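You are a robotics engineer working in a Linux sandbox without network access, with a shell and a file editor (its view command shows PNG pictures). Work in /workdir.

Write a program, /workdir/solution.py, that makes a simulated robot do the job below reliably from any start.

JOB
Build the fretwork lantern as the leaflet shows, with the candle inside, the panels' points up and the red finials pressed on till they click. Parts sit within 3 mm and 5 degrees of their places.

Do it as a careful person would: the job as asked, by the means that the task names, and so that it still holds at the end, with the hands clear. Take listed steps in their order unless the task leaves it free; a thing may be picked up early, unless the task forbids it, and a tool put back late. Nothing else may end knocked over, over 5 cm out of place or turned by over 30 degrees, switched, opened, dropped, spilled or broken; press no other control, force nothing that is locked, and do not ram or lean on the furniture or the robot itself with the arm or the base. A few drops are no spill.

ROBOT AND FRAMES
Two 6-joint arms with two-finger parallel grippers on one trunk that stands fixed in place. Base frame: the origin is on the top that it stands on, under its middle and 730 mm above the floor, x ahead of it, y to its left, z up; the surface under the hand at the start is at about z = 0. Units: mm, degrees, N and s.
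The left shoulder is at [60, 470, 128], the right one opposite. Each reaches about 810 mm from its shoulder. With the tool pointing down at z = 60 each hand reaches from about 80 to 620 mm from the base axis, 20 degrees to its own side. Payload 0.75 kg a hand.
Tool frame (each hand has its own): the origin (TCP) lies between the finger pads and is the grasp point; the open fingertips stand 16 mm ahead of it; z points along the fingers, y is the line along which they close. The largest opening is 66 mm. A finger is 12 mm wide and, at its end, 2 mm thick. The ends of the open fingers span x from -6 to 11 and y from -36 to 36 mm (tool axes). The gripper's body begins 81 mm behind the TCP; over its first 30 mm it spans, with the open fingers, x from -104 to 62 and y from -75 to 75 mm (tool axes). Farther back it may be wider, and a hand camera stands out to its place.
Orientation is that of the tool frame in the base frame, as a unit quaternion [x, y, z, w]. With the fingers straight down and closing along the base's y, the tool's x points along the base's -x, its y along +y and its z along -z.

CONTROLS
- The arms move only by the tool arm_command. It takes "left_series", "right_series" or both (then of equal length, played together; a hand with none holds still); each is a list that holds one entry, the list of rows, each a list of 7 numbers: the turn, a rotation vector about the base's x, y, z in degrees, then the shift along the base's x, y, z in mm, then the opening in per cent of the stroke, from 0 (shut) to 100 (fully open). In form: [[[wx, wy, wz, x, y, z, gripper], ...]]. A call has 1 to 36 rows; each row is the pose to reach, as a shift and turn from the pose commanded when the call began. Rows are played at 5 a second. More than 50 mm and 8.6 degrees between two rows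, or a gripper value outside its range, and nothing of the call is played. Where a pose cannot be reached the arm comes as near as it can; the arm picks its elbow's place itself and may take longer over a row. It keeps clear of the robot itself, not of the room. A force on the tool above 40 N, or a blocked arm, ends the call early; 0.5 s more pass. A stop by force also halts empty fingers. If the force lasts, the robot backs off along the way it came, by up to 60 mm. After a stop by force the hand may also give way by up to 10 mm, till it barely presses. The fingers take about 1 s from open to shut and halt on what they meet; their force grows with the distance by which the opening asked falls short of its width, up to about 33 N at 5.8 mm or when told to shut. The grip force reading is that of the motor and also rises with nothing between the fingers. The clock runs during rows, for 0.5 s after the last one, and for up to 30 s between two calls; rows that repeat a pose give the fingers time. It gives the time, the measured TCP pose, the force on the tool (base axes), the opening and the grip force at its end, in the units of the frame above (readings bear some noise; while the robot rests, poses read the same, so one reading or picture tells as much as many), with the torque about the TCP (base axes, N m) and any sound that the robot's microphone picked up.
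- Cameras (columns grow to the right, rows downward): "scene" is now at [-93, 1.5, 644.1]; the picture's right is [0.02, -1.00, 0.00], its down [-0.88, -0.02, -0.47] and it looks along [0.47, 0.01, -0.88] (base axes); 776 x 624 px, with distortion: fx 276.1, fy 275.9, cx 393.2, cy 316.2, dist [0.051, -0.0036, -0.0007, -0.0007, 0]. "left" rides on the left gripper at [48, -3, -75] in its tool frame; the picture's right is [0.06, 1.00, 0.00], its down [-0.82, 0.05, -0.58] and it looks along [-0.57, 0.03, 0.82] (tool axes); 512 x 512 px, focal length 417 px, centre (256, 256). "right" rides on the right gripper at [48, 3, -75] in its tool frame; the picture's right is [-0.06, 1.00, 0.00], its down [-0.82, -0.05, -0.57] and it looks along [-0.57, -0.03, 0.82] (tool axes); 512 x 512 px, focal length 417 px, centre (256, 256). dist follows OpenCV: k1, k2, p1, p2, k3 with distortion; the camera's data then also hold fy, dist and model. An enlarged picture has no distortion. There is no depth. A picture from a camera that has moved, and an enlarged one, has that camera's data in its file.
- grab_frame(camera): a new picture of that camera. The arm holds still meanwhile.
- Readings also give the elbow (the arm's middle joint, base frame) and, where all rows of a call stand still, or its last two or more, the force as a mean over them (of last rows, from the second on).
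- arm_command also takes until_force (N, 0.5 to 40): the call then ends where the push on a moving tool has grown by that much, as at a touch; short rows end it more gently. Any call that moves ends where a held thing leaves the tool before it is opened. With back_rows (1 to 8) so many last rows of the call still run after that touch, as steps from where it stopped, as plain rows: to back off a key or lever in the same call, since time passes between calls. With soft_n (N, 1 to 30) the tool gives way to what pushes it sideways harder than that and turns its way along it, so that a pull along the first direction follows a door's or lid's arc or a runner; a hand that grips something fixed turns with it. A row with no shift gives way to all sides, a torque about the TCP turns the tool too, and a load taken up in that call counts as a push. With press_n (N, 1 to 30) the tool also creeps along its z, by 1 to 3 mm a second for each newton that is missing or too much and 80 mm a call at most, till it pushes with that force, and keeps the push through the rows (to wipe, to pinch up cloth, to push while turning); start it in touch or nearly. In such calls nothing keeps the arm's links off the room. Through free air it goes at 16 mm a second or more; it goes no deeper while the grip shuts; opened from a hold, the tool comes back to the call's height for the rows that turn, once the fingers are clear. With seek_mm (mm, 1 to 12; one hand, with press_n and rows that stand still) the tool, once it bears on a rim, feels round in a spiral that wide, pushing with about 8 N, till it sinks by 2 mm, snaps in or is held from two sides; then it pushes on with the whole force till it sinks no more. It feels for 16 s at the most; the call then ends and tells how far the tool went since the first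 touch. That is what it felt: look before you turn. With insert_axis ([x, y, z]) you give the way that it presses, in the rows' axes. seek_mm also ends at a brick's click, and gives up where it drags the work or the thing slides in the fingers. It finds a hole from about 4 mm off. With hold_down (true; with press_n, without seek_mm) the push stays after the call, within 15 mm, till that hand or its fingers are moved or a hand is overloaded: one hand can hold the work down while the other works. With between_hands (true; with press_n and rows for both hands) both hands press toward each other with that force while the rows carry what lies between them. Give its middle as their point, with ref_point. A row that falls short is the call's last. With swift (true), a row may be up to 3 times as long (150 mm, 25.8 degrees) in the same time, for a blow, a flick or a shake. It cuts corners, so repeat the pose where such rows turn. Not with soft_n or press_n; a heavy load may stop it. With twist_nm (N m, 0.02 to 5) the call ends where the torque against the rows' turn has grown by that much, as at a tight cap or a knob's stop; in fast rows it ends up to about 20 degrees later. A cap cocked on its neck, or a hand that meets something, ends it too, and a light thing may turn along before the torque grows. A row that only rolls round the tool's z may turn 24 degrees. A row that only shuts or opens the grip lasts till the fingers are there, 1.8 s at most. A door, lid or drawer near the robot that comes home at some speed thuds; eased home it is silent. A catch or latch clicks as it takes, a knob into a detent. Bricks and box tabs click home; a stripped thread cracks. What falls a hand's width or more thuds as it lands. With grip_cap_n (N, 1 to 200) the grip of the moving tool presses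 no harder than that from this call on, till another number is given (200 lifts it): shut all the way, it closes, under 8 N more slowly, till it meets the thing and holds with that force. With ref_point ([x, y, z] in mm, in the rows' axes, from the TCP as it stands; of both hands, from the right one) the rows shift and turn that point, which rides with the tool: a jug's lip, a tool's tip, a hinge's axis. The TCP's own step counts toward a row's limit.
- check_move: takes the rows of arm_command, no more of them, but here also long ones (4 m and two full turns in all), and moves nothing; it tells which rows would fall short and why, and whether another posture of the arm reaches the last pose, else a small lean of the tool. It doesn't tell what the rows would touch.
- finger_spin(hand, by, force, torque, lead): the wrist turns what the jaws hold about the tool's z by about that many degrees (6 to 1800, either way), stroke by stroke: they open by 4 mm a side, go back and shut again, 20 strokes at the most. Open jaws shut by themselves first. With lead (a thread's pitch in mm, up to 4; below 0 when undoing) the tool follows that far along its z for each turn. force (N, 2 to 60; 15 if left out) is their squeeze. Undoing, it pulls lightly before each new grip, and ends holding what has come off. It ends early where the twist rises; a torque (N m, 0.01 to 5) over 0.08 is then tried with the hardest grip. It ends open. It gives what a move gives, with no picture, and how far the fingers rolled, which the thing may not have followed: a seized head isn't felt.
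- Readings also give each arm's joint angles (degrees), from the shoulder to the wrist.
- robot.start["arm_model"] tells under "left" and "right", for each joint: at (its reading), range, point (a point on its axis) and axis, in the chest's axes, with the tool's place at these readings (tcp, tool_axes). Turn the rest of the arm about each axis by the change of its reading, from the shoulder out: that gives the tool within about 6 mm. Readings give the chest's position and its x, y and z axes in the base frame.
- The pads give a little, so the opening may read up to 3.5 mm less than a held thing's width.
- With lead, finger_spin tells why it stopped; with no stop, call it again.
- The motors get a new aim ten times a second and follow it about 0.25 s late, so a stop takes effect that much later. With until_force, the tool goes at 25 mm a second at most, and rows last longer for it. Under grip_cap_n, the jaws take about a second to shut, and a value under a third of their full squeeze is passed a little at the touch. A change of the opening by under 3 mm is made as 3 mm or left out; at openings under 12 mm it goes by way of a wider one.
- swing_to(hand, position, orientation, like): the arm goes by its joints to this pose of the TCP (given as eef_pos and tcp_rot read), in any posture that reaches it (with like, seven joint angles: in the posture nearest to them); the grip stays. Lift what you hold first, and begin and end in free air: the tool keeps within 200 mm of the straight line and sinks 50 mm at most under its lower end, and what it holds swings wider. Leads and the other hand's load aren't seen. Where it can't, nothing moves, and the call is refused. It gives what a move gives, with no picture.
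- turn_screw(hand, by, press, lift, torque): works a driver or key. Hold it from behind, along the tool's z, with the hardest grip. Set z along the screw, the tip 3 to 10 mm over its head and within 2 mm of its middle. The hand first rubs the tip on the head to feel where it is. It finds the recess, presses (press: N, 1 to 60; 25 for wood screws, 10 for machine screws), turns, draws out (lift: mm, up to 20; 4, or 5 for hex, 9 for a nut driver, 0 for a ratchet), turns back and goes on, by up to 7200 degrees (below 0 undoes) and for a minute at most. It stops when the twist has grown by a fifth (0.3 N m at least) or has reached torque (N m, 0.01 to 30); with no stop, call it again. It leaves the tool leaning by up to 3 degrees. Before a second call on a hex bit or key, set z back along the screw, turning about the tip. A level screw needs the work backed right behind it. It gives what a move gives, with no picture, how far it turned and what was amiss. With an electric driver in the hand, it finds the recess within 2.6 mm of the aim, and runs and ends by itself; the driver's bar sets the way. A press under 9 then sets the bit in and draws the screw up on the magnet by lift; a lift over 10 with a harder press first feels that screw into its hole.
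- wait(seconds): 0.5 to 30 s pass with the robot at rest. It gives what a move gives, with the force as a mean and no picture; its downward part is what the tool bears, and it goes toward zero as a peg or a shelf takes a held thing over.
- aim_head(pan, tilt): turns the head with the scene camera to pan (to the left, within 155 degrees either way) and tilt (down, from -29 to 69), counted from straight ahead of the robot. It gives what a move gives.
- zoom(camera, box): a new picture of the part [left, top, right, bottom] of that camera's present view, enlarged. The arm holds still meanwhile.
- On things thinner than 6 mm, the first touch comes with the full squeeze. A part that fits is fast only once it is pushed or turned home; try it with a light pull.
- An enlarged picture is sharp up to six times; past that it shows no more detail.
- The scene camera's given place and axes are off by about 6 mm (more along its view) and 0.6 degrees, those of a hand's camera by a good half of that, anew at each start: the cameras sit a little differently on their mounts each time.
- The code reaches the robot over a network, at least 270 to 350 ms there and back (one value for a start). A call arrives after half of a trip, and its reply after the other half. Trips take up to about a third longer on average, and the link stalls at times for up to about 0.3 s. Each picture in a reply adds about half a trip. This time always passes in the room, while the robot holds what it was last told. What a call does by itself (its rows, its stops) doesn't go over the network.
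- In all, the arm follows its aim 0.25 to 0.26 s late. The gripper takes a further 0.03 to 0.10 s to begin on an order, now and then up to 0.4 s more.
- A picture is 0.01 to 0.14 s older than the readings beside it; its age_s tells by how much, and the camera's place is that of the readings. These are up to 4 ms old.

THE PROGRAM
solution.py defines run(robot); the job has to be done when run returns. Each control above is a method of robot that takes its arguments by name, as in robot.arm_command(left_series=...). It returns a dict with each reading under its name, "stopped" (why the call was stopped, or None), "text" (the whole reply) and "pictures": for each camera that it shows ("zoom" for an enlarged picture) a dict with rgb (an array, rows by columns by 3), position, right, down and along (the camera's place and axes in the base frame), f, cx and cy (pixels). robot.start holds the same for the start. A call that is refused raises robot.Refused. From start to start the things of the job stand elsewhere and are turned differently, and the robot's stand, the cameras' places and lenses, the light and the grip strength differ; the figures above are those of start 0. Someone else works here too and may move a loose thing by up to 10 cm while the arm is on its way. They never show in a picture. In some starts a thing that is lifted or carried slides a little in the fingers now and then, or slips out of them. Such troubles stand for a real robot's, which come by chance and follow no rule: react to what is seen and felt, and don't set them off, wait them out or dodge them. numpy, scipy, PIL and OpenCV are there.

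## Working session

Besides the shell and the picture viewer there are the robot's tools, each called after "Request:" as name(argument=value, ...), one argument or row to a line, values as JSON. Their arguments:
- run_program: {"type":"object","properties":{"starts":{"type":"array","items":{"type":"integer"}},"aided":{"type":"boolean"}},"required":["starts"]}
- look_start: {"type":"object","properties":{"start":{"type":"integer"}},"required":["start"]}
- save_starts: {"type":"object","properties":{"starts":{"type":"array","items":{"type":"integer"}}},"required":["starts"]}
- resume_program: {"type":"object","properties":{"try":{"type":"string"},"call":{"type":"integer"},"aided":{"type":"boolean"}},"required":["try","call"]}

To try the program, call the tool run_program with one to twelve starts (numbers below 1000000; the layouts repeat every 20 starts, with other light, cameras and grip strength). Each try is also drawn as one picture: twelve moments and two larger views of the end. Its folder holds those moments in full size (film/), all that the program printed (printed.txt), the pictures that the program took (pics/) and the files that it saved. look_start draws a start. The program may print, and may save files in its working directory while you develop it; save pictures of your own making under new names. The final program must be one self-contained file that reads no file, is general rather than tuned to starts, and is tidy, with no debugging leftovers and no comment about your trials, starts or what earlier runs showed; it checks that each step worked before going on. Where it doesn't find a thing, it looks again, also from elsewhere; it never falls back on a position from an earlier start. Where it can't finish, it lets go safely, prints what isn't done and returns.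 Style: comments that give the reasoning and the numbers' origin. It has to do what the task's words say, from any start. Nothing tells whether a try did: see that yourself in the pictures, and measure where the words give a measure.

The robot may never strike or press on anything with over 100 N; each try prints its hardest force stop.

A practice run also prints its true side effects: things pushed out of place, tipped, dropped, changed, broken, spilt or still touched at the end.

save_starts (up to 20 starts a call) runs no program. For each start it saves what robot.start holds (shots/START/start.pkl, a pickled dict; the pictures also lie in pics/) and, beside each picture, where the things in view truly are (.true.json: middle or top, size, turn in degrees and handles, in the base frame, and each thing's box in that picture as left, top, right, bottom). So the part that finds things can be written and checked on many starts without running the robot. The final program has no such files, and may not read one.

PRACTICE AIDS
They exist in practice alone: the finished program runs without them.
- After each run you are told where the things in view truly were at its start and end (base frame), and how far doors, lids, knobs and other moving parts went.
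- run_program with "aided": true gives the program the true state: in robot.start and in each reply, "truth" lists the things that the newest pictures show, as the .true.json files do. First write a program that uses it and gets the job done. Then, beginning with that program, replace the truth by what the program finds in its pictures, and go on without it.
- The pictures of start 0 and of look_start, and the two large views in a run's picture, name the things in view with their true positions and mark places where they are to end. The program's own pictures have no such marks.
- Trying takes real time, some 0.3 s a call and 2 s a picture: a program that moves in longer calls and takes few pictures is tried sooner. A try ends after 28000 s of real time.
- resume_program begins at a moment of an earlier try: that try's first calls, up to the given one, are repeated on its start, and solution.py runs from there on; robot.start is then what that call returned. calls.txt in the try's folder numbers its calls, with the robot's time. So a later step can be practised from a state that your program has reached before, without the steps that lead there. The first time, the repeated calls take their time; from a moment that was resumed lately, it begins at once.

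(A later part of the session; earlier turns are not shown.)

```bash
cd /workdir && cat src/g_survey.py src/h_plan.py
```

```text
# ----------------------------------------------------------------------------
# Finding things anywhere on the table: colour proposes, and the fit of the edges decides.
# ----------------------------------------------------------------------------
TABLE_X, TABLE_Y = (-170.0, 620.0), (-500.0, 500.0)     # all that either arm can reach, and a little more


def table_grid(step):
    x, y = np.meshgrid(np.arange(*TABLE_X, step), np.arange(*TABLE_Y, step), indexing="ij")
    return np.stack([x, y, np.zeros_like(x)], axis=-1)


def table_colour(view):
    """The table is the greenest large thing in any picture of it."""
    pixels = view.smooth[::6, ::6].reshape(-1, 3)
    green = pixels[:, 1] / (pixels[:, 0] + pixels[:, 2] + 30)
    return np.median(pixels[green >= np.percentile(green, 70)], axis=0)


def overview(robot):
    """One sharp picture of the whole table, pieced together from enlargements of the head's view."""
    whole = robot.grab_frame(camera="scene")["pictures"]["scene"]
    plain = View(whole)
    corners = np.array(list(itertools.product(TABLE_X, TABLE_Y, (0, 60))))
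    uv = np.clip(plain.project(corners), 0, plain.size)
    low, high = uv.min(axis=0), uv.max(axis=0)
    scale = 1050 / plain.f                              # about 1.5 pixels a millimetre
    size = np.round((high - low) * scale).astype(int)
    centre = (plain.centre + 0.5 - low) * scale
    canvas = np.zeros((size[1], size[0], 3), np.uint8)
    # The boxes are given in the distorted picture, where the table looks up to 6 % larger.
    low, high = (np.clip(plain.centre + (k - plain.centre) * 1.06, 0, plain.size) for k in (low, high))
    cell, tint = (high - low) / (3, 2), None
    for i, j in ((1, 0), (1, 1), (0, 0), (0, 1), (2, 0), (2, 1))[::-1]:
        crop = np.clip([low + cell * (i - 0.04, j - 0.04), low + cell * (i + 1.04, j + 1.04)], 0, plain.size)
        tile = View(robot.zoom(camera="scene", box=crop.ravel().tolist())["pictures"]["zoom"])
        tint = table_colour(tile) if tint is None else tint
        even = np.clip(tile.rgb * (tint / table_colour(tile)), 0, 255).astype(np.uint8)     # each has its own exposure
        k = 1050 / tile.f
        cv2.warpAffine(even, np.c_[k * np.eye(2), centre - 0.5 - k * tile.centre], tuple(size), canvas,
                       cv2.INTER_CUBIC, cv2.BORDER_TRANSPARENT)
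    return View({**whole, "rgb": canvas, "f": 1050.0, "cx": centre[0], "cy": centre[1]})


def sample(image, uv):
    """The image's values at these pixels; zero outside it."""
    u, v = np.round(uv[..., 0]).astype(int), np.round(uv[..., 1]).astype(int)
    inside = (u >= 0) & (u < image.shape[1]) & (v >= 0) & (v < image.shape[0])
    return image[v * inside, u * inside] * inside


class Search:
    """Looks for parts in one picture."""

    def __init__(self, view, solids):
        self.view, self.solids = view, []
        red, green, blue = cv2.split(np.log((view.smooth + 8) / (table_colour(view) + 8)).astype(np.float32))
        self.tone = np.dstack([red - green, blue - green, red])
        self.open = np.ones(view.rgb.shape[:2], np.uint8)       # where nothing known is seen
        self.explain(solids)

    def explain(self, solids):
        self.solids += solids
        for solid, T in solids:
            corners = apply(T, solid.corners)
            if (apply(inv(self.view.pose), corners)[:, 2] > 5).all():
                cv2.fillConvexPoly(self.open, cv2.convexHull(np.round(self.view.project(corners)).astype(np.int32)), 0)

    def likeness(self, kind):
        spread = np.float32([0.08, 0.1, 0.45]) + np.float32([0.12, 0.12, 0]) * np.abs(kind.tone)
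        return np.exp(-0.5 * (((self.tone - kind.tone) / spread) ** 2).sum(axis=2))

    def proposals(self, kind, rest, likeness):
        """Poses of a part, resting as rest, at which the points of its core show its colour."""
        core = apply(rest.pose, kind.core)
        middle = core.mean(axis=0) * (1, 1, 0)
        grid = table_grid(4.0).reshape(-1, 3)
        near = cv2.dilate((likeness > 0.4).astype(np.uint8), np.ones((7, 7)))
        grid = grid[np.mean([sample(near, self.view.project(grid + p - middle)) for p in core], axis=0) > 0.15]
        if not len(grid):
            return
        marks = np.array([sample(likeness, self.view.project(grid[:, None] + (core - middle) @ rot_z(yaw).T)).mean(1)
                          for yaw in rest.yaws])
        for _ in range(kind.count * (2 + len(rest.yaws))):
            k, i = np.unravel_index(marks.argmax(), marks.shape)
            if marks[k, i] < 0.3:
                return
            yield frame(grid[i], rot_z(rest.yaws[k])) @ shifted(rest.pose, -middle)
            marks[k, lengths(grid - grid[i]) < 18] = 0

    def refine(self, kind, rest, guess):
        rack = [(rest.rack, guess)] if rest.rack else []
        return fit_pose([self.view], kind.shape, guess, rest.sigma, self.solids + rack, tries=500)

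    def is_free(self, kind, T):
        core = apply(T, kind.core)
        return all((solid.distance(apply(inv(P), core)) < 0).mean() < 0.15 for solid, P in self.solids)

    def find(self, kind, count, rests):
        """The pose and the rest of up to count parts of this kind. Each one found hides what is behind it."""
        likeness, found = self.likeness(kind), []
        for least in (0.85, 0.7):
            if len(found) == count:
                break
            unexplained = np.where(self.open, likeness, np.float32(0.25))
            fits = [(self.refine(kind, rest, guess), rest)
                    for rest in rests for guess in self.proposals(kind, rest, unexplained)]
            for fit, rest in sorted(fits, key=lambda pair: -pair[0].merit):
                uv = self.view.project(apply(fit.pose, kind.core))
                shown = sample(self.open, uv) > 0
                if (len(found) < count and fit.support > least and shown.mean() > 0.35
                        and sample(likeness, uv[shown]).mean() > 0.3 and self.is_free(kind, fit.pose)):
                    found.append((fit.pose, rest))
                    self.explain(kind.shape.placed(fit.pose))
        return found


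def find_leaflet(view):
    """The leaflet is the one large white thing on the table: a card 430 wide that leans back from its lower edge."""
    white = ((view.smooth / table_colour(view)).min(axis=2) > 1.22).astype(np.uint8)
    white = cv2.morphologyEx(white, cv2.MORPH_OPEN, np.ones((4, 4)))
    _, labels, stats, middles = cv2.connectedComponentsWithStats(cv2.morphologyEx(white, cv2.MORPH_CLOSE, np.ones((25, 25))))
    on_table = np.abs(view.on_level(middles[1:], 0.0)[:, 1]) < TABLE_Y[1]
    if not on_table.any() or stats[1:, cv2.CC_STAT_AREA][on_table].max() < 8000:
        return []
    chosen = 1 + np.argmax(stats[1:, cv2.CC_STAT_AREA] * on_table)
    hull = view.on_level(cv2.convexHull(cv2.findNonZero((labels == chosen).astype(np.uint8)))[:, 0], 0.0)
    hull = cv2.approxPolyDP(hull[:, None, :2].astype(np.float32), 6.0, True)[:, 0]
    a, b = min(((a, b) for a, b in zip(hull, np.roll(hull, 1, axis=0)) if norm(a - b) > 0.4 * lengths(hull - a).max()),
               key=lambda side: norm(side[0] + side[1]))
    along = unit(a - b) * np.sign(a[1] - b[1])
    T = frame([*a, 0], rot_z(np.degrees(np.arctan2(-along[0], along[1]))))
    reach = (hull[hull[:, 0] < max(a[0], b[0]) + 40] - a) @ along
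    return [(Solid([(x, y, z) for x, z in ((-8, 0), (110, 285), (280, 0)) for y in (reach.min() - 8, reach.max() + 8)]), T)]


# ----------------------------------------------------------------------------
# Planning: which arm takes a part and how, and by what way it gets there.
# ----------------------------------------------------------------------------
class Thing:
    """A part of the kit. Once built in, it moves with the foot: seat is its pose in the foot's frame,
    and place is what that should be. home is where it was last taken from."""

    def __init__(self, kind, pose, rest):
        self.kind, self.pose, self.rest = kind, pose, rest
        self.seat = self.place = self.home = None

    def solids(self):
        return self.kind.shape.placed(self.pose)


LEANS = (0, 10, -10, 20, -20, 30, -30, 38, -38, 45, -45, 51, 56)
BACK_OFF = 45.0         # the hand looks at a part from this far back, and leaves it that way
SWEEP = np.array([8.0, 9.0, 7.5, 3.5, 4.5, 2.0])        # mm that the hand sweeps for a degree of each joint, at most
FINGER_POINTS = np.vstack([piece.surface(step) for piece, step in zip(FINGER, (4.0, 8.0))])
BODY_POINTS = np.vstack([piece.surface(11.0) for piece in HAND_BODY])
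# The head's mast, which leans back, and the arms' own bases with their plates.
STAND = [(Solid(np.vstack([ring(46, 0), ring(34, 60), ring(25, 450, (-110, 0))])), frame())] + [
    (Solid(np.vstack([ring(r, z) for r, z in profile])), frame([60, y, 0]))
    for y in (470, -470) for profile in (((118, 0), (118, 14)), ((80, 0), (80, 80), (60, 170)))]


class Room:
    """Tells how much room an arm has, with its fingers at some opening and maybe a part in them."""

    def __init__(self, arm, solids, opening, load=None, hold=None):
        self.arm = arm
        self.planes = [np.c_[s.planes[:, :3] @ T[:3, :3].T, s.planes[:, 3] - s.planes[:, :3] @ T[:3, :3].T @ T[:3, 3]]
                       for s, T in solids]
        corners = [apply(T, s.corners) for s, T in solids]
        self.low, self.high = np.array([c.min(axis=0) for c in corners]), np.array([c.max(axis=0) for c in corners])
        finger = FINGER_POINTS + (0, opening / 2, 0)
        self.points = np.vstack([finger, finger * (1, -1, 1), BODY_POINTS])
        # The fingertips are known best; farther up the hand, up to 6 mm are kept in reserve.
        self.reserve = np.clip((10 - self.points[:, 2]) / 15, 0, 6)
        if load is not None:
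            self.points = np.vstack([self.points, apply(hold, load.cloud)])
            self.reserve = np.r_[self.reserve, np.zeros(len(load.cloud))]
        self.reserve = np.r_[self.reserve, np.full(8, 45.0)]        # the forearm's half thickness

    def at(self, q, enough):
        """The least gap at these readings; any gap over enough counts as enough."""
        elbow, wrist, tool = self.arm.links(q + self.arm.errors[:6])
        points = np.vstack([apply(tool, self.points), np.linspace(wrist, 0.6 * elbow + 0.4 * wrist, 8)])
        points += self.arm.errors[12:]
        gap = min(enough, (points[:, 2] - self.reserve).min())
        low, high = points - (self.reserve + enough)[:, None], points + (self.reserve + enough)[:, None]
        for k in np.flatnonzero(((self.low < high.max(axis=0)) & (self.high > low.min(axis=0))).all(axis=1)):
            near = ((low < self.high[k]) & (high > self.low[k])).all(axis=1)
            if near.any():
                planes = self.planes[k]
                gap = min(gap, ((points[near] @ planes[:, :3].T + planes[:, 3]).max(axis=1) - self.reserve[near]).min())
        return gap

    def along(self, T, way, enough):
        """The least gap as the tool moves from T by way; below zero where that is out of reach."""
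        path = self.arm.readings(np.array([shifted(T, way * t) for t in np.linspace(1, 0, 2 + int(norm(way) / 12))]))
        return min(self.at(q, enough) for q in path) if self.arm.allows(path, 1.0).all() else -99.0

    def way_out(self, q, margin):
        """Joint angles from q to where the arm has margin to spare: straight up, or else back along the fingers."""
        T, least = self.arm.tool_at(q), min(self.at(q, margin), 3.0) - 1.0
        for way in (UP, -T[:3, 2], unit(UP + unit(self.arm.shoulder - T[:3, 3]))):
            path = [q]
            while path[-1] is not None and least <= (gap := self.at(path[-1], margin)) < margin:
                path.append(self.arm.joints_for(shifted(T, 10.0 * len(path) * way), margin=-1.0))
            if path[-1] is not None and gap >= margin:
                return path
        return None

    def is_clear(self, a, b, margin):
        steps = int(np.abs(b - a) @ SWEEP / max(margin, 12)) + 2
        order = sorted(np.linspace(0, 1, steps + 1)[1:-1], key=lambda t: abs(t - 0.5) * 7 % 1)
        return all(self.at(a + (b - a) * t, margin) >= 0.9 * margin for t in order)

    def vias(self, a, b, margin):
        """Postures to pass on the way from a to b: the shortest way through a web of random ones."""
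        if self.is_clear(a, b, margin):
            return [a, b]
        rng = np.random.default_rng(0)
        drawn = a + (b - a) * rng.uniform(-0.1, 1.1, (90, 1)).clip(0, 1) + rng.normal(size=(90, 6)) * (9, 10, 12, 0, 10, 0)
        drawn = np.clip(drawn - np.outer(rng.uniform(0, 1, 90), (0, 18, 0, 0, 0, 0)), Arm.LOW + 1, Arm.HIGH - 1)
        nodes = np.array([a, b] + [q for q in drawn if self.at(q, margin + 5) >= margin + 5])
        cost = lengths((nodes[:, None] - nodes[None]) * SWEEP) + 60.0
        checked = set()
        for _ in range(150):
            distance, before = dijkstra(cost, indices=1, return_predecessors=True)
            if not np.isfinite(distance[0]):
                break
            way = [0]
            while way[-1] != 1:
                way.append(before[way[-1]])
            for i, j in zip(way, way[1:]):
                if (i, j) not in checked and not self.is_clear(nodes[i], nodes[j], margin):
                    cost[i, j] = cost[j, i] = np.inf
                    break
                checked.add((i, j))
            else:
                return list(nodes[way])
        return None

    def route(self, q):
        """Rows of joint angles from where the arm is to q: up, across and down, with as much room as can be had."""
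        for margin in (24.0, 14.0, 7.0):
            up, down = self.way_out(self.arm.q, margin), self.way_out(q, margin)
            vias = self.vias(up[-1], down[-1], margin) if up and down else None
            if vias:
                across = [row for a, b in zip(vias, vias[1:]) for row in self.arm.between(a, b, pace=1.4 * margin + 2)]
                return up[1:] + across + down[-2::-1]
        raise Trouble(f"the {self.arm.name} arm has no free way there")


def strain(arm, poses, rise):
    """A price on tool poses near the joints' limits, where the arm is stretched or clumsy,
    at the pose itself and rise above it."""
    prices = []
    for h in (0, rise):
        q = arm.readings(shifted(poses, h * UP))
        waist, _, elbow, roll, bend, spin = np.moveaxis(q, -1, 0)
        over = np.stack([waist - 68, 48 - elbow, abs(roll) - 80, 30 - bend, bend - 112, abs(spin) - 140], axis=-1)
        price = np.maximum(over, 0) ** 2 @ (1 / 12 / np.array([6, 14, 50, 12, 10, 25])) + (roll / 150) ** 2 + (spin / 250) ** 2
        prices.append(np.where(arm.allows(q, 2.0), price, np.inf))
    return np.maximum(*prices)


def grasps(kind):
    """The tool's poses in a part's frame, each with a price on its lean.
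    A leaning fingertip is raised so that its corner goes no lower."""
    for lean, (bearing, point) in itertools.product(LEANS, kind.holds):
        if abs(lean) <= kind.lean:
            R, a = pointing(bearing, lean), np.radians(lean)
            yield frame(np.add(point, (4.0 * np.cos(a) + 5.5 * abs(np.sin(a))) * UP) - R @ PAD, R), (lean / 22) ** 2


def turned(kind, poses):
    """For each pose, all those in which the part looks the same."""
    return np.array(poses)[:, None] @ np.array([frame(R=rot_z(a)) for a in kind.turns])


def handling(arms, kind, poses, rise):
    """The price of having a part at each of these poses, for every arm and grasp, whatever stands round it.
    The prices at both ends of a move add up to the move's."""
    poses = turned(kind, poses)
    return np.array([strain(arm, poses @ grasp, rise).min(axis=1) + price / 2
                     for arm in arms for grasp, price in grasps(kind)]).T


def best_station(room, kind, poses, grasp, rise, limit):
    """Of a part's poses, the one at which this grasp comes cheapest, and its price.
    The hand must have room to move along its fingers, and straight up by rise."""
    poses = turned(kind, poses).reshape(-1, 4, 4)
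    prices, best = strain(room.arm, poses @ grasp, rise), (limit, None)
    for k in np.argsort(prices):
        if prices[k] >= best[0]:
            break
        T = poses[k] @ grasp
        gap = room.at(room.arm.readings(T), 8.0)
        if gap > 0.3:
            gap = min(room.along(T, -BACK_OFF * T[:3, 2], 8.0), room.along(T, rise * UP, 8.0))
        if gap > 0.3 and prices[k] + (8.0 - gap) / 3 < best[0]:
            best = (prices[k] + (8.0 - gap) / 3, poses[k])
    return best


class Plan:
    """Which arm takes a thing, the tool's pose in the thing's frame, and the thing's pose before and after."""

    def __init__(self, thing, arm, grasp, source, goal, cost):
        self.thing, self.arm, self.grasp, self.source, self.goal, self.cost = thing, arm, grasp, source, goal, cost


def make_plan(arms, solids, thing, lift, goals, rise):
    """The cheapest way to take a thing, lift it, and lower it from rise to one of goals; None if there is none."""
    kind, best = thing.kind, Plan(thing, None, None, None, None, 99.0)
    rooms = [Room(arm, solids, kind.opening) for arm in arms]
    for (grasp, price), room in itertools.product(grasps(kind), rooms):
        there, goal = best_station(room, kind, goals, grasp, rise, best.cost - price)
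        if goal is not None:
            here, source = best_station(room, kind, [thing.pose], grasp, lift, best.cost - price - there)
            if source is not None:
                best = Plan(thing, room.arm, grasp, source, goal, price + here + there)
    return best if best.arm else None
```

```bash
cd /workdir && cat src/i_cell.py
```

```text
# ----------------------------------------------------------------------------
# The work table: what stands on it, and the moves that every step is made of.
# ----------------------------------------------------------------------------
class Table:
    def __init__(self, robot):
        self.robot = robot
        self.rng = np.random.default_rng(0)
        self.arms = [Arm(robot, "left"), Arm(robot, "right")]
        self.calibration = Calibration(self.arms)
        self.things, self.leaflet, self.racks = [], [], []
        self.foot = None
        robot.aim_head(pan=0, tilt=62)          # from here on the head stays still, so that it can be calibrated
        self.head = View(robot.grab_frame(camera="scene")["pictures"]["scene"])

    # -- what is where --
    def solids(self, but=()):
        """All that stands on the table."""
        but = [*but, *(arm.load for arm in self.arms)]
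        return STAND + self.leaflet + self.racks + [s for thing in self.things if thing not in but for s in thing.solids()]

    def loose(self, kind=None):
        return [thing for thing in self.things if kind in (None, thing.kind) and thing.seat is None]

    def built(self, kind=None):
        return [thing for thing in self.things if kind in (None, thing.kind) and thing.seat is not None]

    def lacking(self, kind):
        return kind.count - sum(thing.kind is kind for thing in self.things)

    def lantern(self, parts):
        """The foot and these parts as one shape."""
        shape = FOOT.shape
        for part in parts:
            shape = shape.joined(part.kind.shape, part.seat)
        return shape

    def put(self, thing, pose):
        thing.pose = pose
        if thing is self.foot:
            for part in self.built():
                part.pose = pose @ part.seat

    def fit(self, views, thing, guesses, sigma):
        others = self.solids(but=[thing]) + [s for arm in self.arms if arm.load not in (None, thing) for s in arm.load.solids()]
        tries = 700 if sigma[0] < 3 else 2500
        return max((fit_pose(views, thing.kind.shape, guess, sigma, others, tries) for guess in guesses), key=lambda f: f.merit)

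    # -- the head's view --
    def head_shot(self, point):
        """The sharpest picture that the head can give of what is round a point."""
        half = self.head.size / 12
        middle = np.clip(self.head.project(point), half, self.head.size - half)
        view = View(self.robot.zoom(camera="scene", box=np.r_[middle - half, middle + half].tolist())["pictures"]["zoom"])
        view.pose, view.screens = self.head.pose, [s for arm in self.arms for s in arm.solids()]
        return view

    def search(self, view, everywhere):
        """Looks in a picture for the parts that are lacking: as the kit is laid out, or in any rest."""
        held = [arm.load for arm in self.arms]
        search = Search(view, self.leaflet + [s for thing in self.things if thing not in held for s in thing.solids()])
        for kind in (POST, PANEL, FOOT, ROOF, COWL, CUP, CANDLE, FINIAL):       # the tall ones hide the others
            for pose, rest in search.find(kind, self.lacking(kind), kind.rests if everywhere else kind.rests[:1]):
                self.things.append(Thing(kind, pose, rest))
                self.racks += [(rest.rack, upright(pose))] if rest.rack else []
                log('   found', kind.name, kind.rests.index(rest), brief(pose))  # dev
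        self.foot = next(iter(self.loose(FOOT)), None)

    def overview(self):
        self.use(None)
        view = overview(self.robot)
        view.pose, view.screens = self.head.pose, [s for arm in self.arms for s in arm.solids()]
        return view

    def survey(self):
        """Finds the leaflet and the kit as it is laid out, with its racks."""
        view = self.overview()
        self.things, self.racks = [self.foot] if self.foot else [], []
        self.leaflet = find_leaflet(view)
        self.search(view, everywhere=False)

    def locate(self):
        """Makes sure that everything is where it was, and looks for what isn't."""
        view = self.overview()
        self.follow_lantern(view)
        for thing in self.loose():
            if thing is not self.foot and thing not in [arm.load for arm in self.arms]:
                fit = self.fit([view], thing, [thing.pose], np.multiply(thing.rest.sigma, (0.7, 0.7, 0.3, 1, 1, 0.4)))
                if fit.support < 0.7 and fit.count > 15:
                    log('   gone', thing.kind.name, brief(thing.pose), fit.support, fit.count)  # dev
                    self.things.remove(thing)
                elif apart(fit.pose, thing.pose) > 3:
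                    thing.pose = fit.pose
        self.search(view, everywhere=True)

    def follow_lantern(self, view):
        """Finds the lantern again, though it may have been moved by 10 cm and turned."""
        if self.foot is None or self.foot in [arm.load for arm in self.arms]:
            return
        parts, here = self.built(), self.foot.pose
        shape, others = self.lantern(parts), self.solids(but=[self.foot] + parts)
        fit = fit_pose([view], shape, here, [3, 3, 0.3, 0.1, 0.1, 2], others)
        if fit.support < 0.65:
            search = Search(view, [])
            likeness = [(kind, search.likeness(kind)) for kind in {FOOT} | {part.kind for part in parts}]
            core = {kind: np.vstack([apply(part.seat, kind.core) for part in parts if part.kind is kind] or [kind.core])
                    for kind, _ in likeness}
            guesses = [nudged(here, [x, y, 0, 0, 0, a]) for x in range(-120, 121, 8) for y in range(-120, 121, 8)
                       for a in range(-40, 45, 10)]
            guesses.sort(key=lambda T: -sum(sample(image, view.project(apply(T, core[kind]))).sum() for kind, image in likeness))
            fit = max((fit_pose([view], shape, T, [5, 5, 0.3, 0.1, 0.1, 5], [], tries=700) for T in guesses[:12]),
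                      key=lambda fit: fit.merit)
        if fit.support < 0.55:
            raise Trouble("the lantern's foot is not to be seen")
        if apart(fit.pose, here) > 2 or abs(difference(fit.pose, here)[5]) > 1:
            log('   lantern moved', difference(fit.pose, here))  # dev
            self.put(self.foot, upright(shifted(fit.pose, -fit.pose[2, 3] * UP)))

    def hunt(self, kind):
        """Looks for a lacking part with the hands' cameras, first where the head can't see."""
        points = table_grid(25.0).reshape(-1, 3) + 10 * UP
        points = points[(points[:, 0] < 520) & (np.abs(points[:, 1]) < 420)]
        solids, wanted = self.solids(), self.lacking(kind)
        worth = 1.0 + 12 * hidden(self.head.eye, points, solids + [s for arm in self.arms for s in arm.solids()], 8.0)
        for arm in [self.arms[0]] * 4 + [self.arms[1]] * 4:
            if self.lacking(kind) < wanted:
                return
            self.use(arm)
            room, view, best = self.room(arm), View(self.robot.start["pictures"][arm.name]), None
            for q in arm.viewpoints(points, 330, 450, self.rng)[:80]:
                view.pose = arm.camera_at(q)
                seen = view.shows(points, 25) & (view.project(points)[:, 1] < 300) & (lengths(points - view.eye) < 550)
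                seen[seen] = ~hidden(view.eye, points[seen], solids, 5.0)
                if (best is None or worth @ seen > worth @ best[1]) and room.at(q, 45.0) >= 45.0:
                    best = (q, seen)
            if best:
                self.go(arm, best[0], Arm.STROKE)
                worth[best[1]] *= 0.1
                self.search(arm.look(), everywhere=True)

    # -- moves --
    def room(self, arm):
        others = [s for other in self.arms if other is not arm for s in other.solids()]
        return Room(arm, self.solids() + others, max(arm.opening, arm.asked), arm.load and arm.load.kind, arm.hold)

    def go(self, arm, q, opening=None):
        if q is None:
            raise Trouble(f"the {arm.name} arm can't reach that far")
        arm.fix_aim()
        arm.asked = arm.asked if opening is None else opening
        arm.follow(self.room(arm).route(q))

    def use(self, arm):
        """Parks every other arm beside its own base, where it is out of the way and of the head's view."""
        for other in self.arms:
            q = other.joints_for(frame([250, -430 * other.side, 260], pointing(0)))
            if other is not arm and np.abs(q - other.q).max() > 8:
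                self.go(other, q)

    # -- calibration --
    def calibrate(self, arm):
        """Looks at the foot from one posture after another, each the most telling, till none tells much."""
        cal, misses = self.calibration, 0
        for _ in range(10):
            room, solids = self.room(arm), self.solids(but=[self.foot])
            marks = apply(cal.foot, [(*c, FOOT_TOP) for c in CORNERS + square(62)])
            choice = [q for q in arm.viewpoints([apply(cal.foot, FOOT_TOP * UP)], 230, 360, self.rng)[:70]
                      if hidden(arm.camera_at(q)[:3, 3], marks, solids, 3.0).sum() < 2 and room.at(q, 45.0) >= 45.0][:35]
            q = max(choice, key=lambda q: cal.worth(arm, q) - np.abs(q - arm.q).max() / 150, default=None)
            if q is None or cal.worth(arm, q) < 1.0:
                return
            self.use(arm)
            self.go(arm, q)
            misses = 0 if cal.observe(arm, arm.look(), solids) else misses + 1
            if misses > 1:
                raise Trouble("the foot isn't where it was")
            self.put(self.foot, cal.foot)

    def calibrate_all(self):
        """First the arms; then the head's camera, good to 6 mm and 0.6 degrees, is made to agree with them."""
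        vague = not self.calibration.sights
        self.calibration.new_place(upright(shifted(self.foot.pose, -self.foot.pose[2, 3] * UP)), 8 if vague else 3, 1.5)
        for arm in sorted(self.arms, key=lambda arm: apart(arm.tool, self.foot.pose)):
            self.calibrate(arm)
        self.use(None)
        view, J = self.head_shot(self.foot.pose[:3, 3]), np.eye(6)
        J[:3, 3:] = np.radians(np.cross(np.eye(3), self.foot.pose[:3, 3] - view.eye)).T
        spread = J @ np.diag(np.multiply([5, 5, 7, 0.5, 0.5, 0.5], 1.0 if vague else 0.4)) ** 2 @ J.T
        fit = fit_pose([view], FOOT.shape, self.foot.pose, spread, self.solids(but=[self.foot]), tries=5000)
        if fit.support < 0.65:
            raise Trouble("the foot isn't where it was")
        self.head.correct(self.foot.pose @ inv(fit.pose))
        log('calibrated', brief(self.foot.pose), difference(fit.pose, self.foot.pose), [sum(s[0] is arm for s in self.calibration.sights) for arm in self.arms], *[arm.errors for arm in self.arms])  # dev

    @property
    def ready(self):
        """The arms that have seen enough of the foot to be trusted."""
        return [arm for arm in self.arms if sum(sight[0] is arm for sight in self.calibration.sights) >= 3]

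    # -- taking and leaving --
    def see_load(self, arm, views, sigma):
        """Finds how the hand holds its part, which may have slid. The first picture is the hand's own."""
        thing, tool = arm.load, views[0].tool
        fit = self.fit(views, thing, [tool @ arm.hold], [sigma] * 6)
        for wider in (3.0, 8.0):
            if fit.support < (0.85 if wider < 5 else 0.7):
                other = self.fit(views, thing, [tool @ arm.hold], [wider] * 6)
                fit = other if other.support > fit.support + 0.08 else fit
        if fit.support < 0.6:
            raise Trouble(f"the {thing.kind.name} isn't in the fingers as it should be")
        if norm(difference(inv(tool) @ fit.pose, arm.hold)) > 2.5: log('   SLID', difference(inv(tool) @ fit.pose, arm.hold))  # dev
        thing.pose, arm.hold = fit.pose, inv(tool) @ fit.pose

    def vantage(self, arm, T):
        """The nearest posture back along the fingers from T at which the hand has 12 mm to spare."""
        room = self.room(arm)
        for back, up in itertools.product(np.arange(BACK_OFF, 140, 10), (0, 15)):
            q = arm.joints_for(shifted(T, up * UP - back * T[:3, 2]))
            if q is not None and room.at(q, 12.0) >= 12.0:
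                return q
        return arm.joints_for(shifted(T, -BACK_OFF * T[:3, 2]))

    def take(self, plan, lift):
        """Looks at the thing from close by, grips it and lifts it.
        Returns False, with the thing's pose put right, if that isn't what the plan counted on."""
        arm, thing, kind = plan.arm, plan.thing, plan.thing.kind
        before, turn = thing.pose, inv(thing.pose) @ plan.source
        self.use(arm)
        self.go(arm, self.vantage(arm, plan.source @ plan.grasp), kind.opening)
        # Only from close by is it sure which way a post's grooves face.
        guesses = [before @ frame(R=rot_z(a)) for a in (QUARTERS if kind is POST else [0])]
        fit = self.fit([arm.look()], thing, guesses, [4, 4, 2, *thing.rest.sigma[3:5], min(thing.rest.sigma[5], 3)])
        if fit.support < 0.7:
            self.things.remove(thing)
            raise Trouble(f"the {kind.name} isn't where it was")
        thing.pose = fit.pose
        log('   seen', round(fit.support, 2), difference(fit.pose, before))  # dev
        if apart(fit.pose, before) > 5 or norm(difference(fit.pose, before)[3:]) > 8:
            return False
        T = thing.pose @ turn @ plan.grasp
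        arm.slide(shifted(T, -25 * T[:3, 2]), pace=8)
        arm.slide(T, pace=6)
        if norm(difference(arm.tool, T)[:3]) > 6:
            raise Trouble(f"the fingers can't get round the {kind.name}")
        arm.settle(T, PAD, within=1.0, tries=2)
        hold = inv(arm.tool) @ thing.pose @ turn
        hold[1, 3] = inv(plan.grasp)[1, 3]          # the fingers centre what they close on
        arm.grip(0.0)
        if not max(kind.width - 4.5, 1.2) < arm.opening < kind.width + 1.5:        # the pads give by up to 3.5 mm
            raise Trouble(f"the fingers didn't close on the {kind.name}")
        arm.load, arm.hold, thing.home = thing, hold, thing.pose @ turn
        arm.slide(shifted(arm.tool, lift * UP), pace=4, free=False)
        self.see_load(arm, [arm.look()], 1.5)
        log('   hold', difference(arm.hold, inv(plan.grasp)), arm.opening)  # dev
        return True

    def leave(self, arm):
        """Opens the fingers and draws them back. The thing is taken to stay where the hand had it."""
        thing = arm.load
        thing.pose, arm.load, arm.hold = arm.carried, None, None
        arm.grip(thing.kind.opening)
        arm.slide(shifted(arm.tool, -BACK_OFF * arm.tool[:3, 2]), pace=8, free=False)

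    def set_down(self, arm, goal):
        """Stands the held thing on the table, and looks that it stays there."""
        thing = arm.load
        self.go(arm, arm.joints_for(shifted(goal, 12 * UP) @ inv(arm.hold)))
        self.see_load(arm, [arm.look()], 0.5)
        for push in (2.0, 6.0):
            arm.slide(shifted(goal, -push * UP) @ inv(arm.hold), pace=3, free=False)
            if arm.carried[2, 3] < 1.2:
                break
        self.leave(arm)
        thing.rest = thing.kind.standing
        fit = self.fit([arm.look()], thing, [upright(thing.pose)], [2, 2, 1, 0.5, 0.5, min(thing.rest.sigma[5], 2)])
        log('   set down', round(fit.support, 2), difference(fit.pose, goal))  # dev
        if fit.support < 0.7:
            raise Trouble(f"the {thing.kind.name} didn't stay where it was put")
        thing.pose = fit.pose
```

```bash
cd /workdir && cat src/j_job.py
```

```text
# ----------------------------------------------------------------------------
# The job.
# ----------------------------------------------------------------------------
class Job(Table):
    GUIDES = {CANDLE: CUP, PANEL: POST, ROOF: POST, FINIAL: ROOF, COWL: ROOF}       # what each kind goes into
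    RELAY = 4.0         # the price of setting a part down and taking it anew
    ELBOW_ROOM = 135.0  # loose parts nearer to the lantern's axis can't be taken once it stands

    def __init__(self, robot):
        super().__init__(robot)
        self.site = None

    # -- where to build --
    @staticmethod
    def rise(kind):
        """How far above its seat a part is clear of the lantern."""
        return kind.entry + (PIN if kind is PANEL else 0) + 10

    def lift(self, thing):
        if thing is not self.foot and apart(thing.pose, self.foot.pose) < FOOT.radius and thing.pose[2, 3] > 12:
            return self.rise(thing.kind)
        return 28 if thing.rest.rack else 12

    @staticmethod
    def gaps(points, solids):
        """The room round each of these points."""
        flat = points.reshape(-1, 3)
        return np.min([solid.distance(apply(inv(T), flat)) for solid, T in solids], axis=0).reshape(points.shape[:-1])

    def choose_site(self):
        """The place for the foot at which the arms can best bring every part to its seat."""
        sites = [frame([x, y, 0], rot_z(a)) for x in range(130, 350, 15) for y in range(-150, 200, 15) for a in range(0, 90, 15)]
        sites = np.array([self.foot.pose] + sites)
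        small = [thing for thing in self.loose() if thing.kind.round]
        rim = np.array([(x, y, 10, 1) for x in range(-64, 65, 16) for y in range(-64, 65, 16)])
        room = self.gaps((rim @ sites.transpose(0, 2, 1))[..., :3], self.solids(but=small + [self.foot])).min(axis=1)
        room[0] = 30.0
        sites, price = sites[room > 8], np.maximum(25 - room[room > 8], 0) / 10
        price[1:] += self.RELAY / 2
        for thing in small:
            price += self.RELAY / 2 * np.array([self.in_the_way(thing, site) for site in sites])
        for kind in (POST, PANEL, ROOF, FINIAL, COWL, CUP):
            sources = [handling(self.arms, kind, [thing.pose], self.lift(thing))[0] for thing in self.loose(kind)]
            for seat in kind.seats if sources else []:
                there = handling(self.arms, kind, sites @ seat, self.rise(kind))
                relayed = there.min(axis=1) + (self.RELAY / 2 if kind.standing else np.inf)
                direct = [(there + here - here.min()).min(axis=1) if np.isfinite(here.min()) else relayed for here in sources]
                price += np.minimum(direct, relayed).mean(axis=0) * (1.0 if kind.standing is None else 0.5)
            sites, price = (k[np.argsort(price)[:300]] for k in (sites, price))
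        # The head should see every panel's face, not its edge.
        sight = np.degrees(np.arctan2(*(sites[:, :2, 3] - self.head.eye[:2]).T[::-1]))
        price += np.maximum(25 - np.abs(wrap([yaw_of(site) for site in sites] - sight, 90)), 0) / 10
        self.site = sites[price.argmin()]
        log('site', brief(self.site), round(price.min(), 1), 'foot', brief(self.foot.pose))  # dev

    def in_the_way(self, thing, site):
        if thing.kind in (CUP, CANDLE):         # these are taken while the foot is still bare
            return np.abs(apply(inv(site), thing.pose[:3, 3])[:2]).max() < 64 + thing.kind.radius + 14
        return apart(thing.pose, site) < self.ELBOW_ROOM + thing.kind.radius

    # -- bringing parts --
    def plan(self, thing, goals, rise):
        return make_plan(self.ready, self.solids(but=[thing]), thing, self.lift(thing), goals, rise)

    def plan_relay(self, thing, goals, rise):
        """A plan that stands a thing on a free spot from which it can be brought to one of goals,
        at the cost of both moves."""
        kind = thing.kind
        if kind.standing is None:
            return None
        spots = np.array([frame([x, y, 0], rot_z(a)) for x in range(110, 440, 20) for y in range(-340, 341, 20)
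                          for a in ([0] if kind.round else [0, 30, 60])])
        room = self.gaps(spots[:, :3, 3] + 10 * UP, self.solids(but=[thing])) - kind.radius
        free = (room > 15) & np.array([thing is self.foot or apart(spot, self.site) > self.ELBOW_ROOM + kind.radius + 10
                                       for spot in spots])
        spots, price = spots[free], np.maximum(50 - room[free], 0) / 15
        there = handling(self.ready, kind, spots, 12)
        price += (there + handling(self.ready, kind, [thing.pose], self.lift(thing))).min(axis=1)
        price += (there + handling(self.arms, kind, goals, rise).min(axis=0)[:there.shape[1]]).min(axis=1) if self.ready == self.arms else 0
        price += lengths(spots[:, :3, 3] - thing.pose[:3, 3]) / 400
        best = None
        for k in np.argsort(price)[:5]:
            first = np.isfinite(price[k]) and self.plan(thing, [spots[k]], 12)
            second = first and make_plan(self.arms, self.solids(but=[thing]), Thing(kind, spots[k], kind.standing), 12, goals, rise)
            if second:
                first.cost += second.cost + self.RELAY
                best = first if best is None or first.cost < best.cost else best
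        return best

    def fetch(self, things, goals, rise):
        """Takes one of the things in a grasp that serves for one of goals, by way of a free spot if need be."""
        for _ in range(6):
            direct = min(filter(None, (self.plan(thing, goals, rise) for thing in things)), key=lambda p: p.cost, default=None)
            plans = [direct] if direct else []
            if not direct or direct.cost > 2 * self.RELAY:
                plans += filter(None, (self.plan_relay(thing, goals, rise) for thing in things))
            if not plans:
                raise Trouble(f"neither arm can bring the {things[0].kind.name} to its place")
            plan = min(plans, key=lambda p: p.cost)
            log(plan.thing.kind.name, 'direct' if plan is direct else 'RELAY', plan.arm.name, round(plan.cost, 1), 'lean', round(180 - tilt_of(plan.grasp)), brief(plan.source), brief(plan.goal))  # dev
            if self.take(plan, self.lift(plan.thing)):
                if plan is direct:
                    return plan.arm
                self.set_down(plan.arm, plan.goal)
        raise Trouble(f"the {things[0].kind.name} can't be got hold of")

    @property
    def busy(self):
        """The arm that holds something, if any."""
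        return next((arm for arm in self.arms if arm.load), None)

    def station(self, arm, goals, rise):
        """Of the held part's poses at goals, the best one for the way that it is held now."""
        kind = arm.load.kind
        goal = best_station(Room(arm, self.solids(), kind.opening), kind, goals, inv(arm.hold), rise, np.inf)[1]
        if goal is None:
            raise Trouble(f"the {kind.name} can't be put in its place as it is held")
        return goal

    def clear_site(self):
        if self.busy:
            self.put_back(self.busy)
        for _ in range(12):
            thing = next((t for t in self.loose() if t.kind.round and self.in_the_way(t, self.site)), None)
            plan = thing and self.plan_relay(thing, [self.site @ seat for seat in thing.kind.seats], self.rise(thing.kind))
            if not plan:
                return
            log(thing.kind.name, 'ASIDE', plan.arm.name, round(plan.cost, 1), 'lean', round(180 - tilt_of(plan.grasp)), brief(plan.source), brief(plan.goal))  # dev
            if self.take(plan, self.lift(thing)):
                self.set_down(plan.arm, plan.goal)

    def place_foot(self):
        if self.busy or apart(self.foot.pose, self.site) > 6 or abs(wrap(yaw_of(self.foot.pose) - yaw_of(self.site), 90)) > 5:
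            arm = self.busy or self.fetch([self.foot], [self.site], 12)
            self.set_down(arm, self.station(arm, [self.site], 12))
        self.calibrate_all()

    # -- putting parts in --
    def guides(self, kind, place):
        return [g for g in self.built(self.GUIDES.get(kind, FOOT)) if apart(g.place, place) < 70]

    def watch(self, arm, kind, place):
        """Pictures from the hand and from the head, which tell how the lantern stands.
        What is left of each camera's error is taken out by fitting the lantern in its picture."""
        parts = [part for part in self.built() if KIT.index(part.kind) < KIT.index(kind) and not part.kind.round]
        lantern, others = self.lantern(parts), self.solids(but=[self.foot] + parts)
        views = [arm.look(), self.head_shot(apply(self.foot.pose @ place, 0.5 * kind.entry * UP))]
        if arm.load:
            arm.load.pose = arm.carried
            others += arm.load.solids()
        fit = fit_pose(views[1:], lantern, self.foot.pose, [1.5, 1.5, 0.03, 0.02, 0.02, 1.0], others, tries=500)
        if fit.support > 0.6 and fit.count > 40:
            self.put(self.foot, upright(shifted(fit.pose, -fit.pose[2, 3] * UP)))
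        fits = [fit_pose([view], lantern, self.foot.pose, [0.7, 0.7, 0.5, 0.1, 0.1, 0.15], others, tries=400) for view in views]
        found = [(view, fit) for view, fit in zip(views, fits) if fit.support > 0.55 and fit.count > 20]
        if not found:
            raise Trouble("the lantern isn't where it was")
        for view, fit in found:
            view.correct(self.foot.pose @ inv(fit.pose))
        return views

    def mouth(self, views, kind, place):
        """A part's pose as it first touches its place, allowing for how the parts that guide it stand just now."""
        T, guides = shifted(place, kind.entry * UP), self.guides(kind, place)
        if guides:
            points = np.array([[*(g.place if g.kind is POST else T)[:2, 3], T[2, 3]] for g in guides])
            moved = []
            for guide, point in zip(guides, points):
                fit = self.fit(views, guide, [guide.pose], [0.4, 0.4, 0.1, 0.4, 0.4, 0.1 if guide.kind.round else 0.8])
                seat = inv(self.foot.pose) @ fit.pose if fit.support > 0.7 else guide.seat
                moved.append(apply(seat @ inv(guide.place), point) - point)
            levers = points - T[:3, 3]
            turn = np.cross(levers, moved)[:, 2].sum() / ((levers ** 2).sum() + 1.0)
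            T = nudged(T, np.r_[np.mean(moved, axis=0)[:2], 0, 0, 0, np.degrees(turn)])
            log('      guides', np.array(moved)[:, :2].ravel())  # dev
        return self.foot.pose @ T

    def enter(self, arm, place, turn):
        """Gets the held part's tips into their holes. The arm lands within about half a millimetre of its aim, which
        is all the play there is, so it touches down lightly, looks, and tries again with the miss taken out.
        Returns where the arm's readings put the part, less where it is seen."""
        thing, kind = arm.load, arm.load.kind
        middle, bias = kind.tips.mean(axis=0), None
        for attempt in range(16):
            views = self.watch(arm, kind, place)
            self.see_load(arm, views, 0.5)
            mouth = self.mouth(views, kind, place) @ turn
            offset = apply(arm.carried, middle) - apply(thing.pose, middle)
            miss = apply(thing.pose, kind.tips) - apply(mouth, kind.tips)
            log('   try', attempt, 'miss', miss.mean(axis=0), round(miss[:, 2].max(), 1), 'turn', difference(thing.pose, mouth)[3:], 'F', arm.reply[arm.name + '_wrist_force'], 'reg', offset)  # dev
            if attempt == 0:
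                bias = offset
            elif miss[:, 2].max() < -2.0:
                return offset
            else:
                bias = bias - 0.4 * np.clip(miss.mean(axis=0), -1.5, 1.5) * (1, 1, 0)
                arm.slide(shifted(arm.tool, 4 * UP), pace=3, free=False)
            T = shifted(mouth, bias) @ inv(arm.hold)
            if attempt == 0 and kind is PANEL:          # there are only 2 mm between its ends and the pins
                arm.settle(shifted(T, (PIN + 6) * UP), apply(arm.hold, middle), within=1.0, tries=2)
            arm.slide(shifted(T, 5 * UP), pace=4)
            arm.settle(shifted(T, 5 * UP), apply(arm.hold, middle), within=0.7, tries=2)
            arm.slide(shifted(T, -4.5 * UP), pace=1.5, free=False)
        raise Trouble(f"the {kind.name} won't go into its place")

    def lower(self, arm, goal):
        """Lowers the part to the goal in stages, each checked, and leans on it with 4 to 12 N if it sticks.
        The soft arm presses with about 0.7 N for each millimetre by which its aim lies beyond."""
        def height():
            return arm.carried[2, 3] - goal[2, 3]

        kind = arm.load.kind
        near = 3.0 if kind is FINIAL else 1.5       # a finial rides 2 mm high till it is pressed on
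        stages = np.r_[np.arange(height() - 14, 10, -28), 0]
        for stage in stages:
            for push in (0.0 if stage else 3.0, 8.0, 14.0):
                arm.slide(shifted(goal, (stage - push) * UP) @ inv(arm.hold), pace=3, free=False)
                log('   lower', round(stage), push, difference(arm.carried, goal), arm.reply[arm.name + '_wrist_force'])  # dev
                if height() - stage < (4.0 if stage else near):
                    break
            else:
                arm.relax()
                raise Trouble(f"the {kind.name} sticks on its way in")

    def press(self, arm, goal):
        """Presses a finial on till it clicks, which takes 10 to 20 N."""
        for push in range(16, 47, 6):
            if arm.snapped or arm.reply[arm.name + "_wrist_force"][2] > 31:
                break
            arm.slide(shifted(goal, -push * UP) @ inv(arm.hold), pace=4, free=False)
            log('   press', push, difference(arm.carried, goal), arm.reply[arm.name + '_wrist_force'])  # dev
        arm.relax()
        if not arm.snapped:
            raise Trouble("the finial didn't click")

    def install(self, kind, place):
        goals, rise = [self.foot.pose @ place], self.rise(kind)
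        if not self.busy and not self.loose(kind):
            self.hunt(kind)
        if not self.busy and not self.loose(kind):
            raise Trouble(f"no {kind.name} is to be seen")
        arm = self.busy or self.fetch(self.loose(kind), goals, rise)
        thing, goal = arm.load, self.station(arm, goals, rise)
        turn = inv(goals[0]) @ goal
        self.go(arm, arm.joints_for(shifted(goal, rise * UP) @ inv(arm.hold)))
        arm.snapped = False
        offset = self.enter(arm, place, turn)
        goal = shifted(self.foot.pose @ place @ turn, offset)
        self.lower(arm, goal)
        if kind is FINIAL:
            self.press(arm, goal)
        self.leave(arm)
        self.confirm(arm, thing, place, turn)

    def confirm(self, arm, thing, place, turn):
        """With the hand drawn back, looks whether the part sits in its place."""
        kind = thing.kind
        thing.pose = thing.pose @ inv(turn)
        views = self.watch(arm, kind, place)
        fit = self.fit(views, thing, [self.foot.pose @ place, thing.pose], [0.8, 0.8, 1.0, 0.7, 0.7, 0.1 if kind.round else 1.0])
        thing.pose, seat = fit.pose, inv(self.foot.pose) @ fit.pose
        log('   left at', round(fit.support, 2), fit.count, difference(seat, place))  # dev
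        middle = kind.core.mean(axis=0)
        if fit.support < 0.55 or norm(apply(seat, middle) - apply(place, middle)) > 2.8 or tilt_of(seat) > 4:
            raise Trouble(f"the {kind.name} doesn't sit in its place")
        thing.place, thing.seat = place, seat

    # -- when things go wrong --
    def put_back(self, arm):
        """Lowers the held thing to where it came from, and lets go."""
        thing = arm.load
        self.go(arm, arm.joints_for(shifted(thing.home, 28 * UP) @ inv(arm.hold)))
        arm.settle(shifted(thing.home, 22 * UP) @ inv(arm.hold), PAD, within=0.7, tries=4)
        arm.slide(shifted(thing.home, -2 * UP) @ inv(arm.hold), pace=3, free=False)
        self.leave(arm)

    def recover(self):
        """Takes stock: what the fingers still hold, and where everything else is."""
        for arm in self.arms:
            if not arm.aim_known:
                arm.relax()
            if arm.load and arm.opening < min(0.4 * arm.load.kind.width, 3.0):
                arm.load.pose, arm.load, arm.hold = arm.load.home, None, None
            if not arm.load and arm.asked == 0:
                arm.grip(min(arm.opening + 14, Arm.STROKE))
        self.locate()

    def insist(self, step, *arguments):
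        """Tries a step till it works, five times at the most. Returns whether it did."""
        for attempt in range(5):
            try:
                if attempt:
                    self.recover()
                step(*arguments)
                checkpoint(self, step.__name__ + str(len(self.built())))  # dev
                return True
            except Trouble as trouble:
                print(f"Trouble: {trouble}.")
                log('TROUBLE', trouble)  # dev
        return False

    # -- the whole of it --
    def find_foot(self):
        self.survey()
        if not self.foot:
            self.hunt(FOOT)
        if not self.foot:
            raise Trouble("the foot is not to be seen")
        self.calibrate_all()

    def find_kit(self):
        self.survey()
        for kind in KIT:
            if self.lacking(kind):
                self.hunt(kind)
        self.choose_site()

    def unfilled(self, kind):
        return [place for place in kind.seats if not any(np.allclose(part.place, place) for part in self.built(kind))]

    def build(self):
        for step in (self.find_foot, self.find_kit, self.clear_site, self.place_foot):
            if step.__name__ in self.__dict__.setdefault('done', []): continue  # dev
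            self.done.append(step.__name__)  # dev
            if not self.insist(step):
                return
        for kind in KIT[1:]:
            for place in self.unfilled(kind):
                if not self.insist(self.install, kind, place):
                    return

    def finish(self):
        """Empties the hands and takes them clear."""
        try:
            if self.busy:
                self.put_back(self.busy)
            self.use(None)
        except Trouble as trouble:
            print(f"Trouble: {trouble}.")
        left = [f"{kind.name} ({len(self.unfilled(kind))})" for kind in KIT[1:] if self.unfilled(kind)]
        print("Not yet built in: " + ", ".join(left) if left else "The lantern is built.")


def run(robot):
    job = Job(robot)
    try:
        job.build()
    finally:
        job.finish()
```

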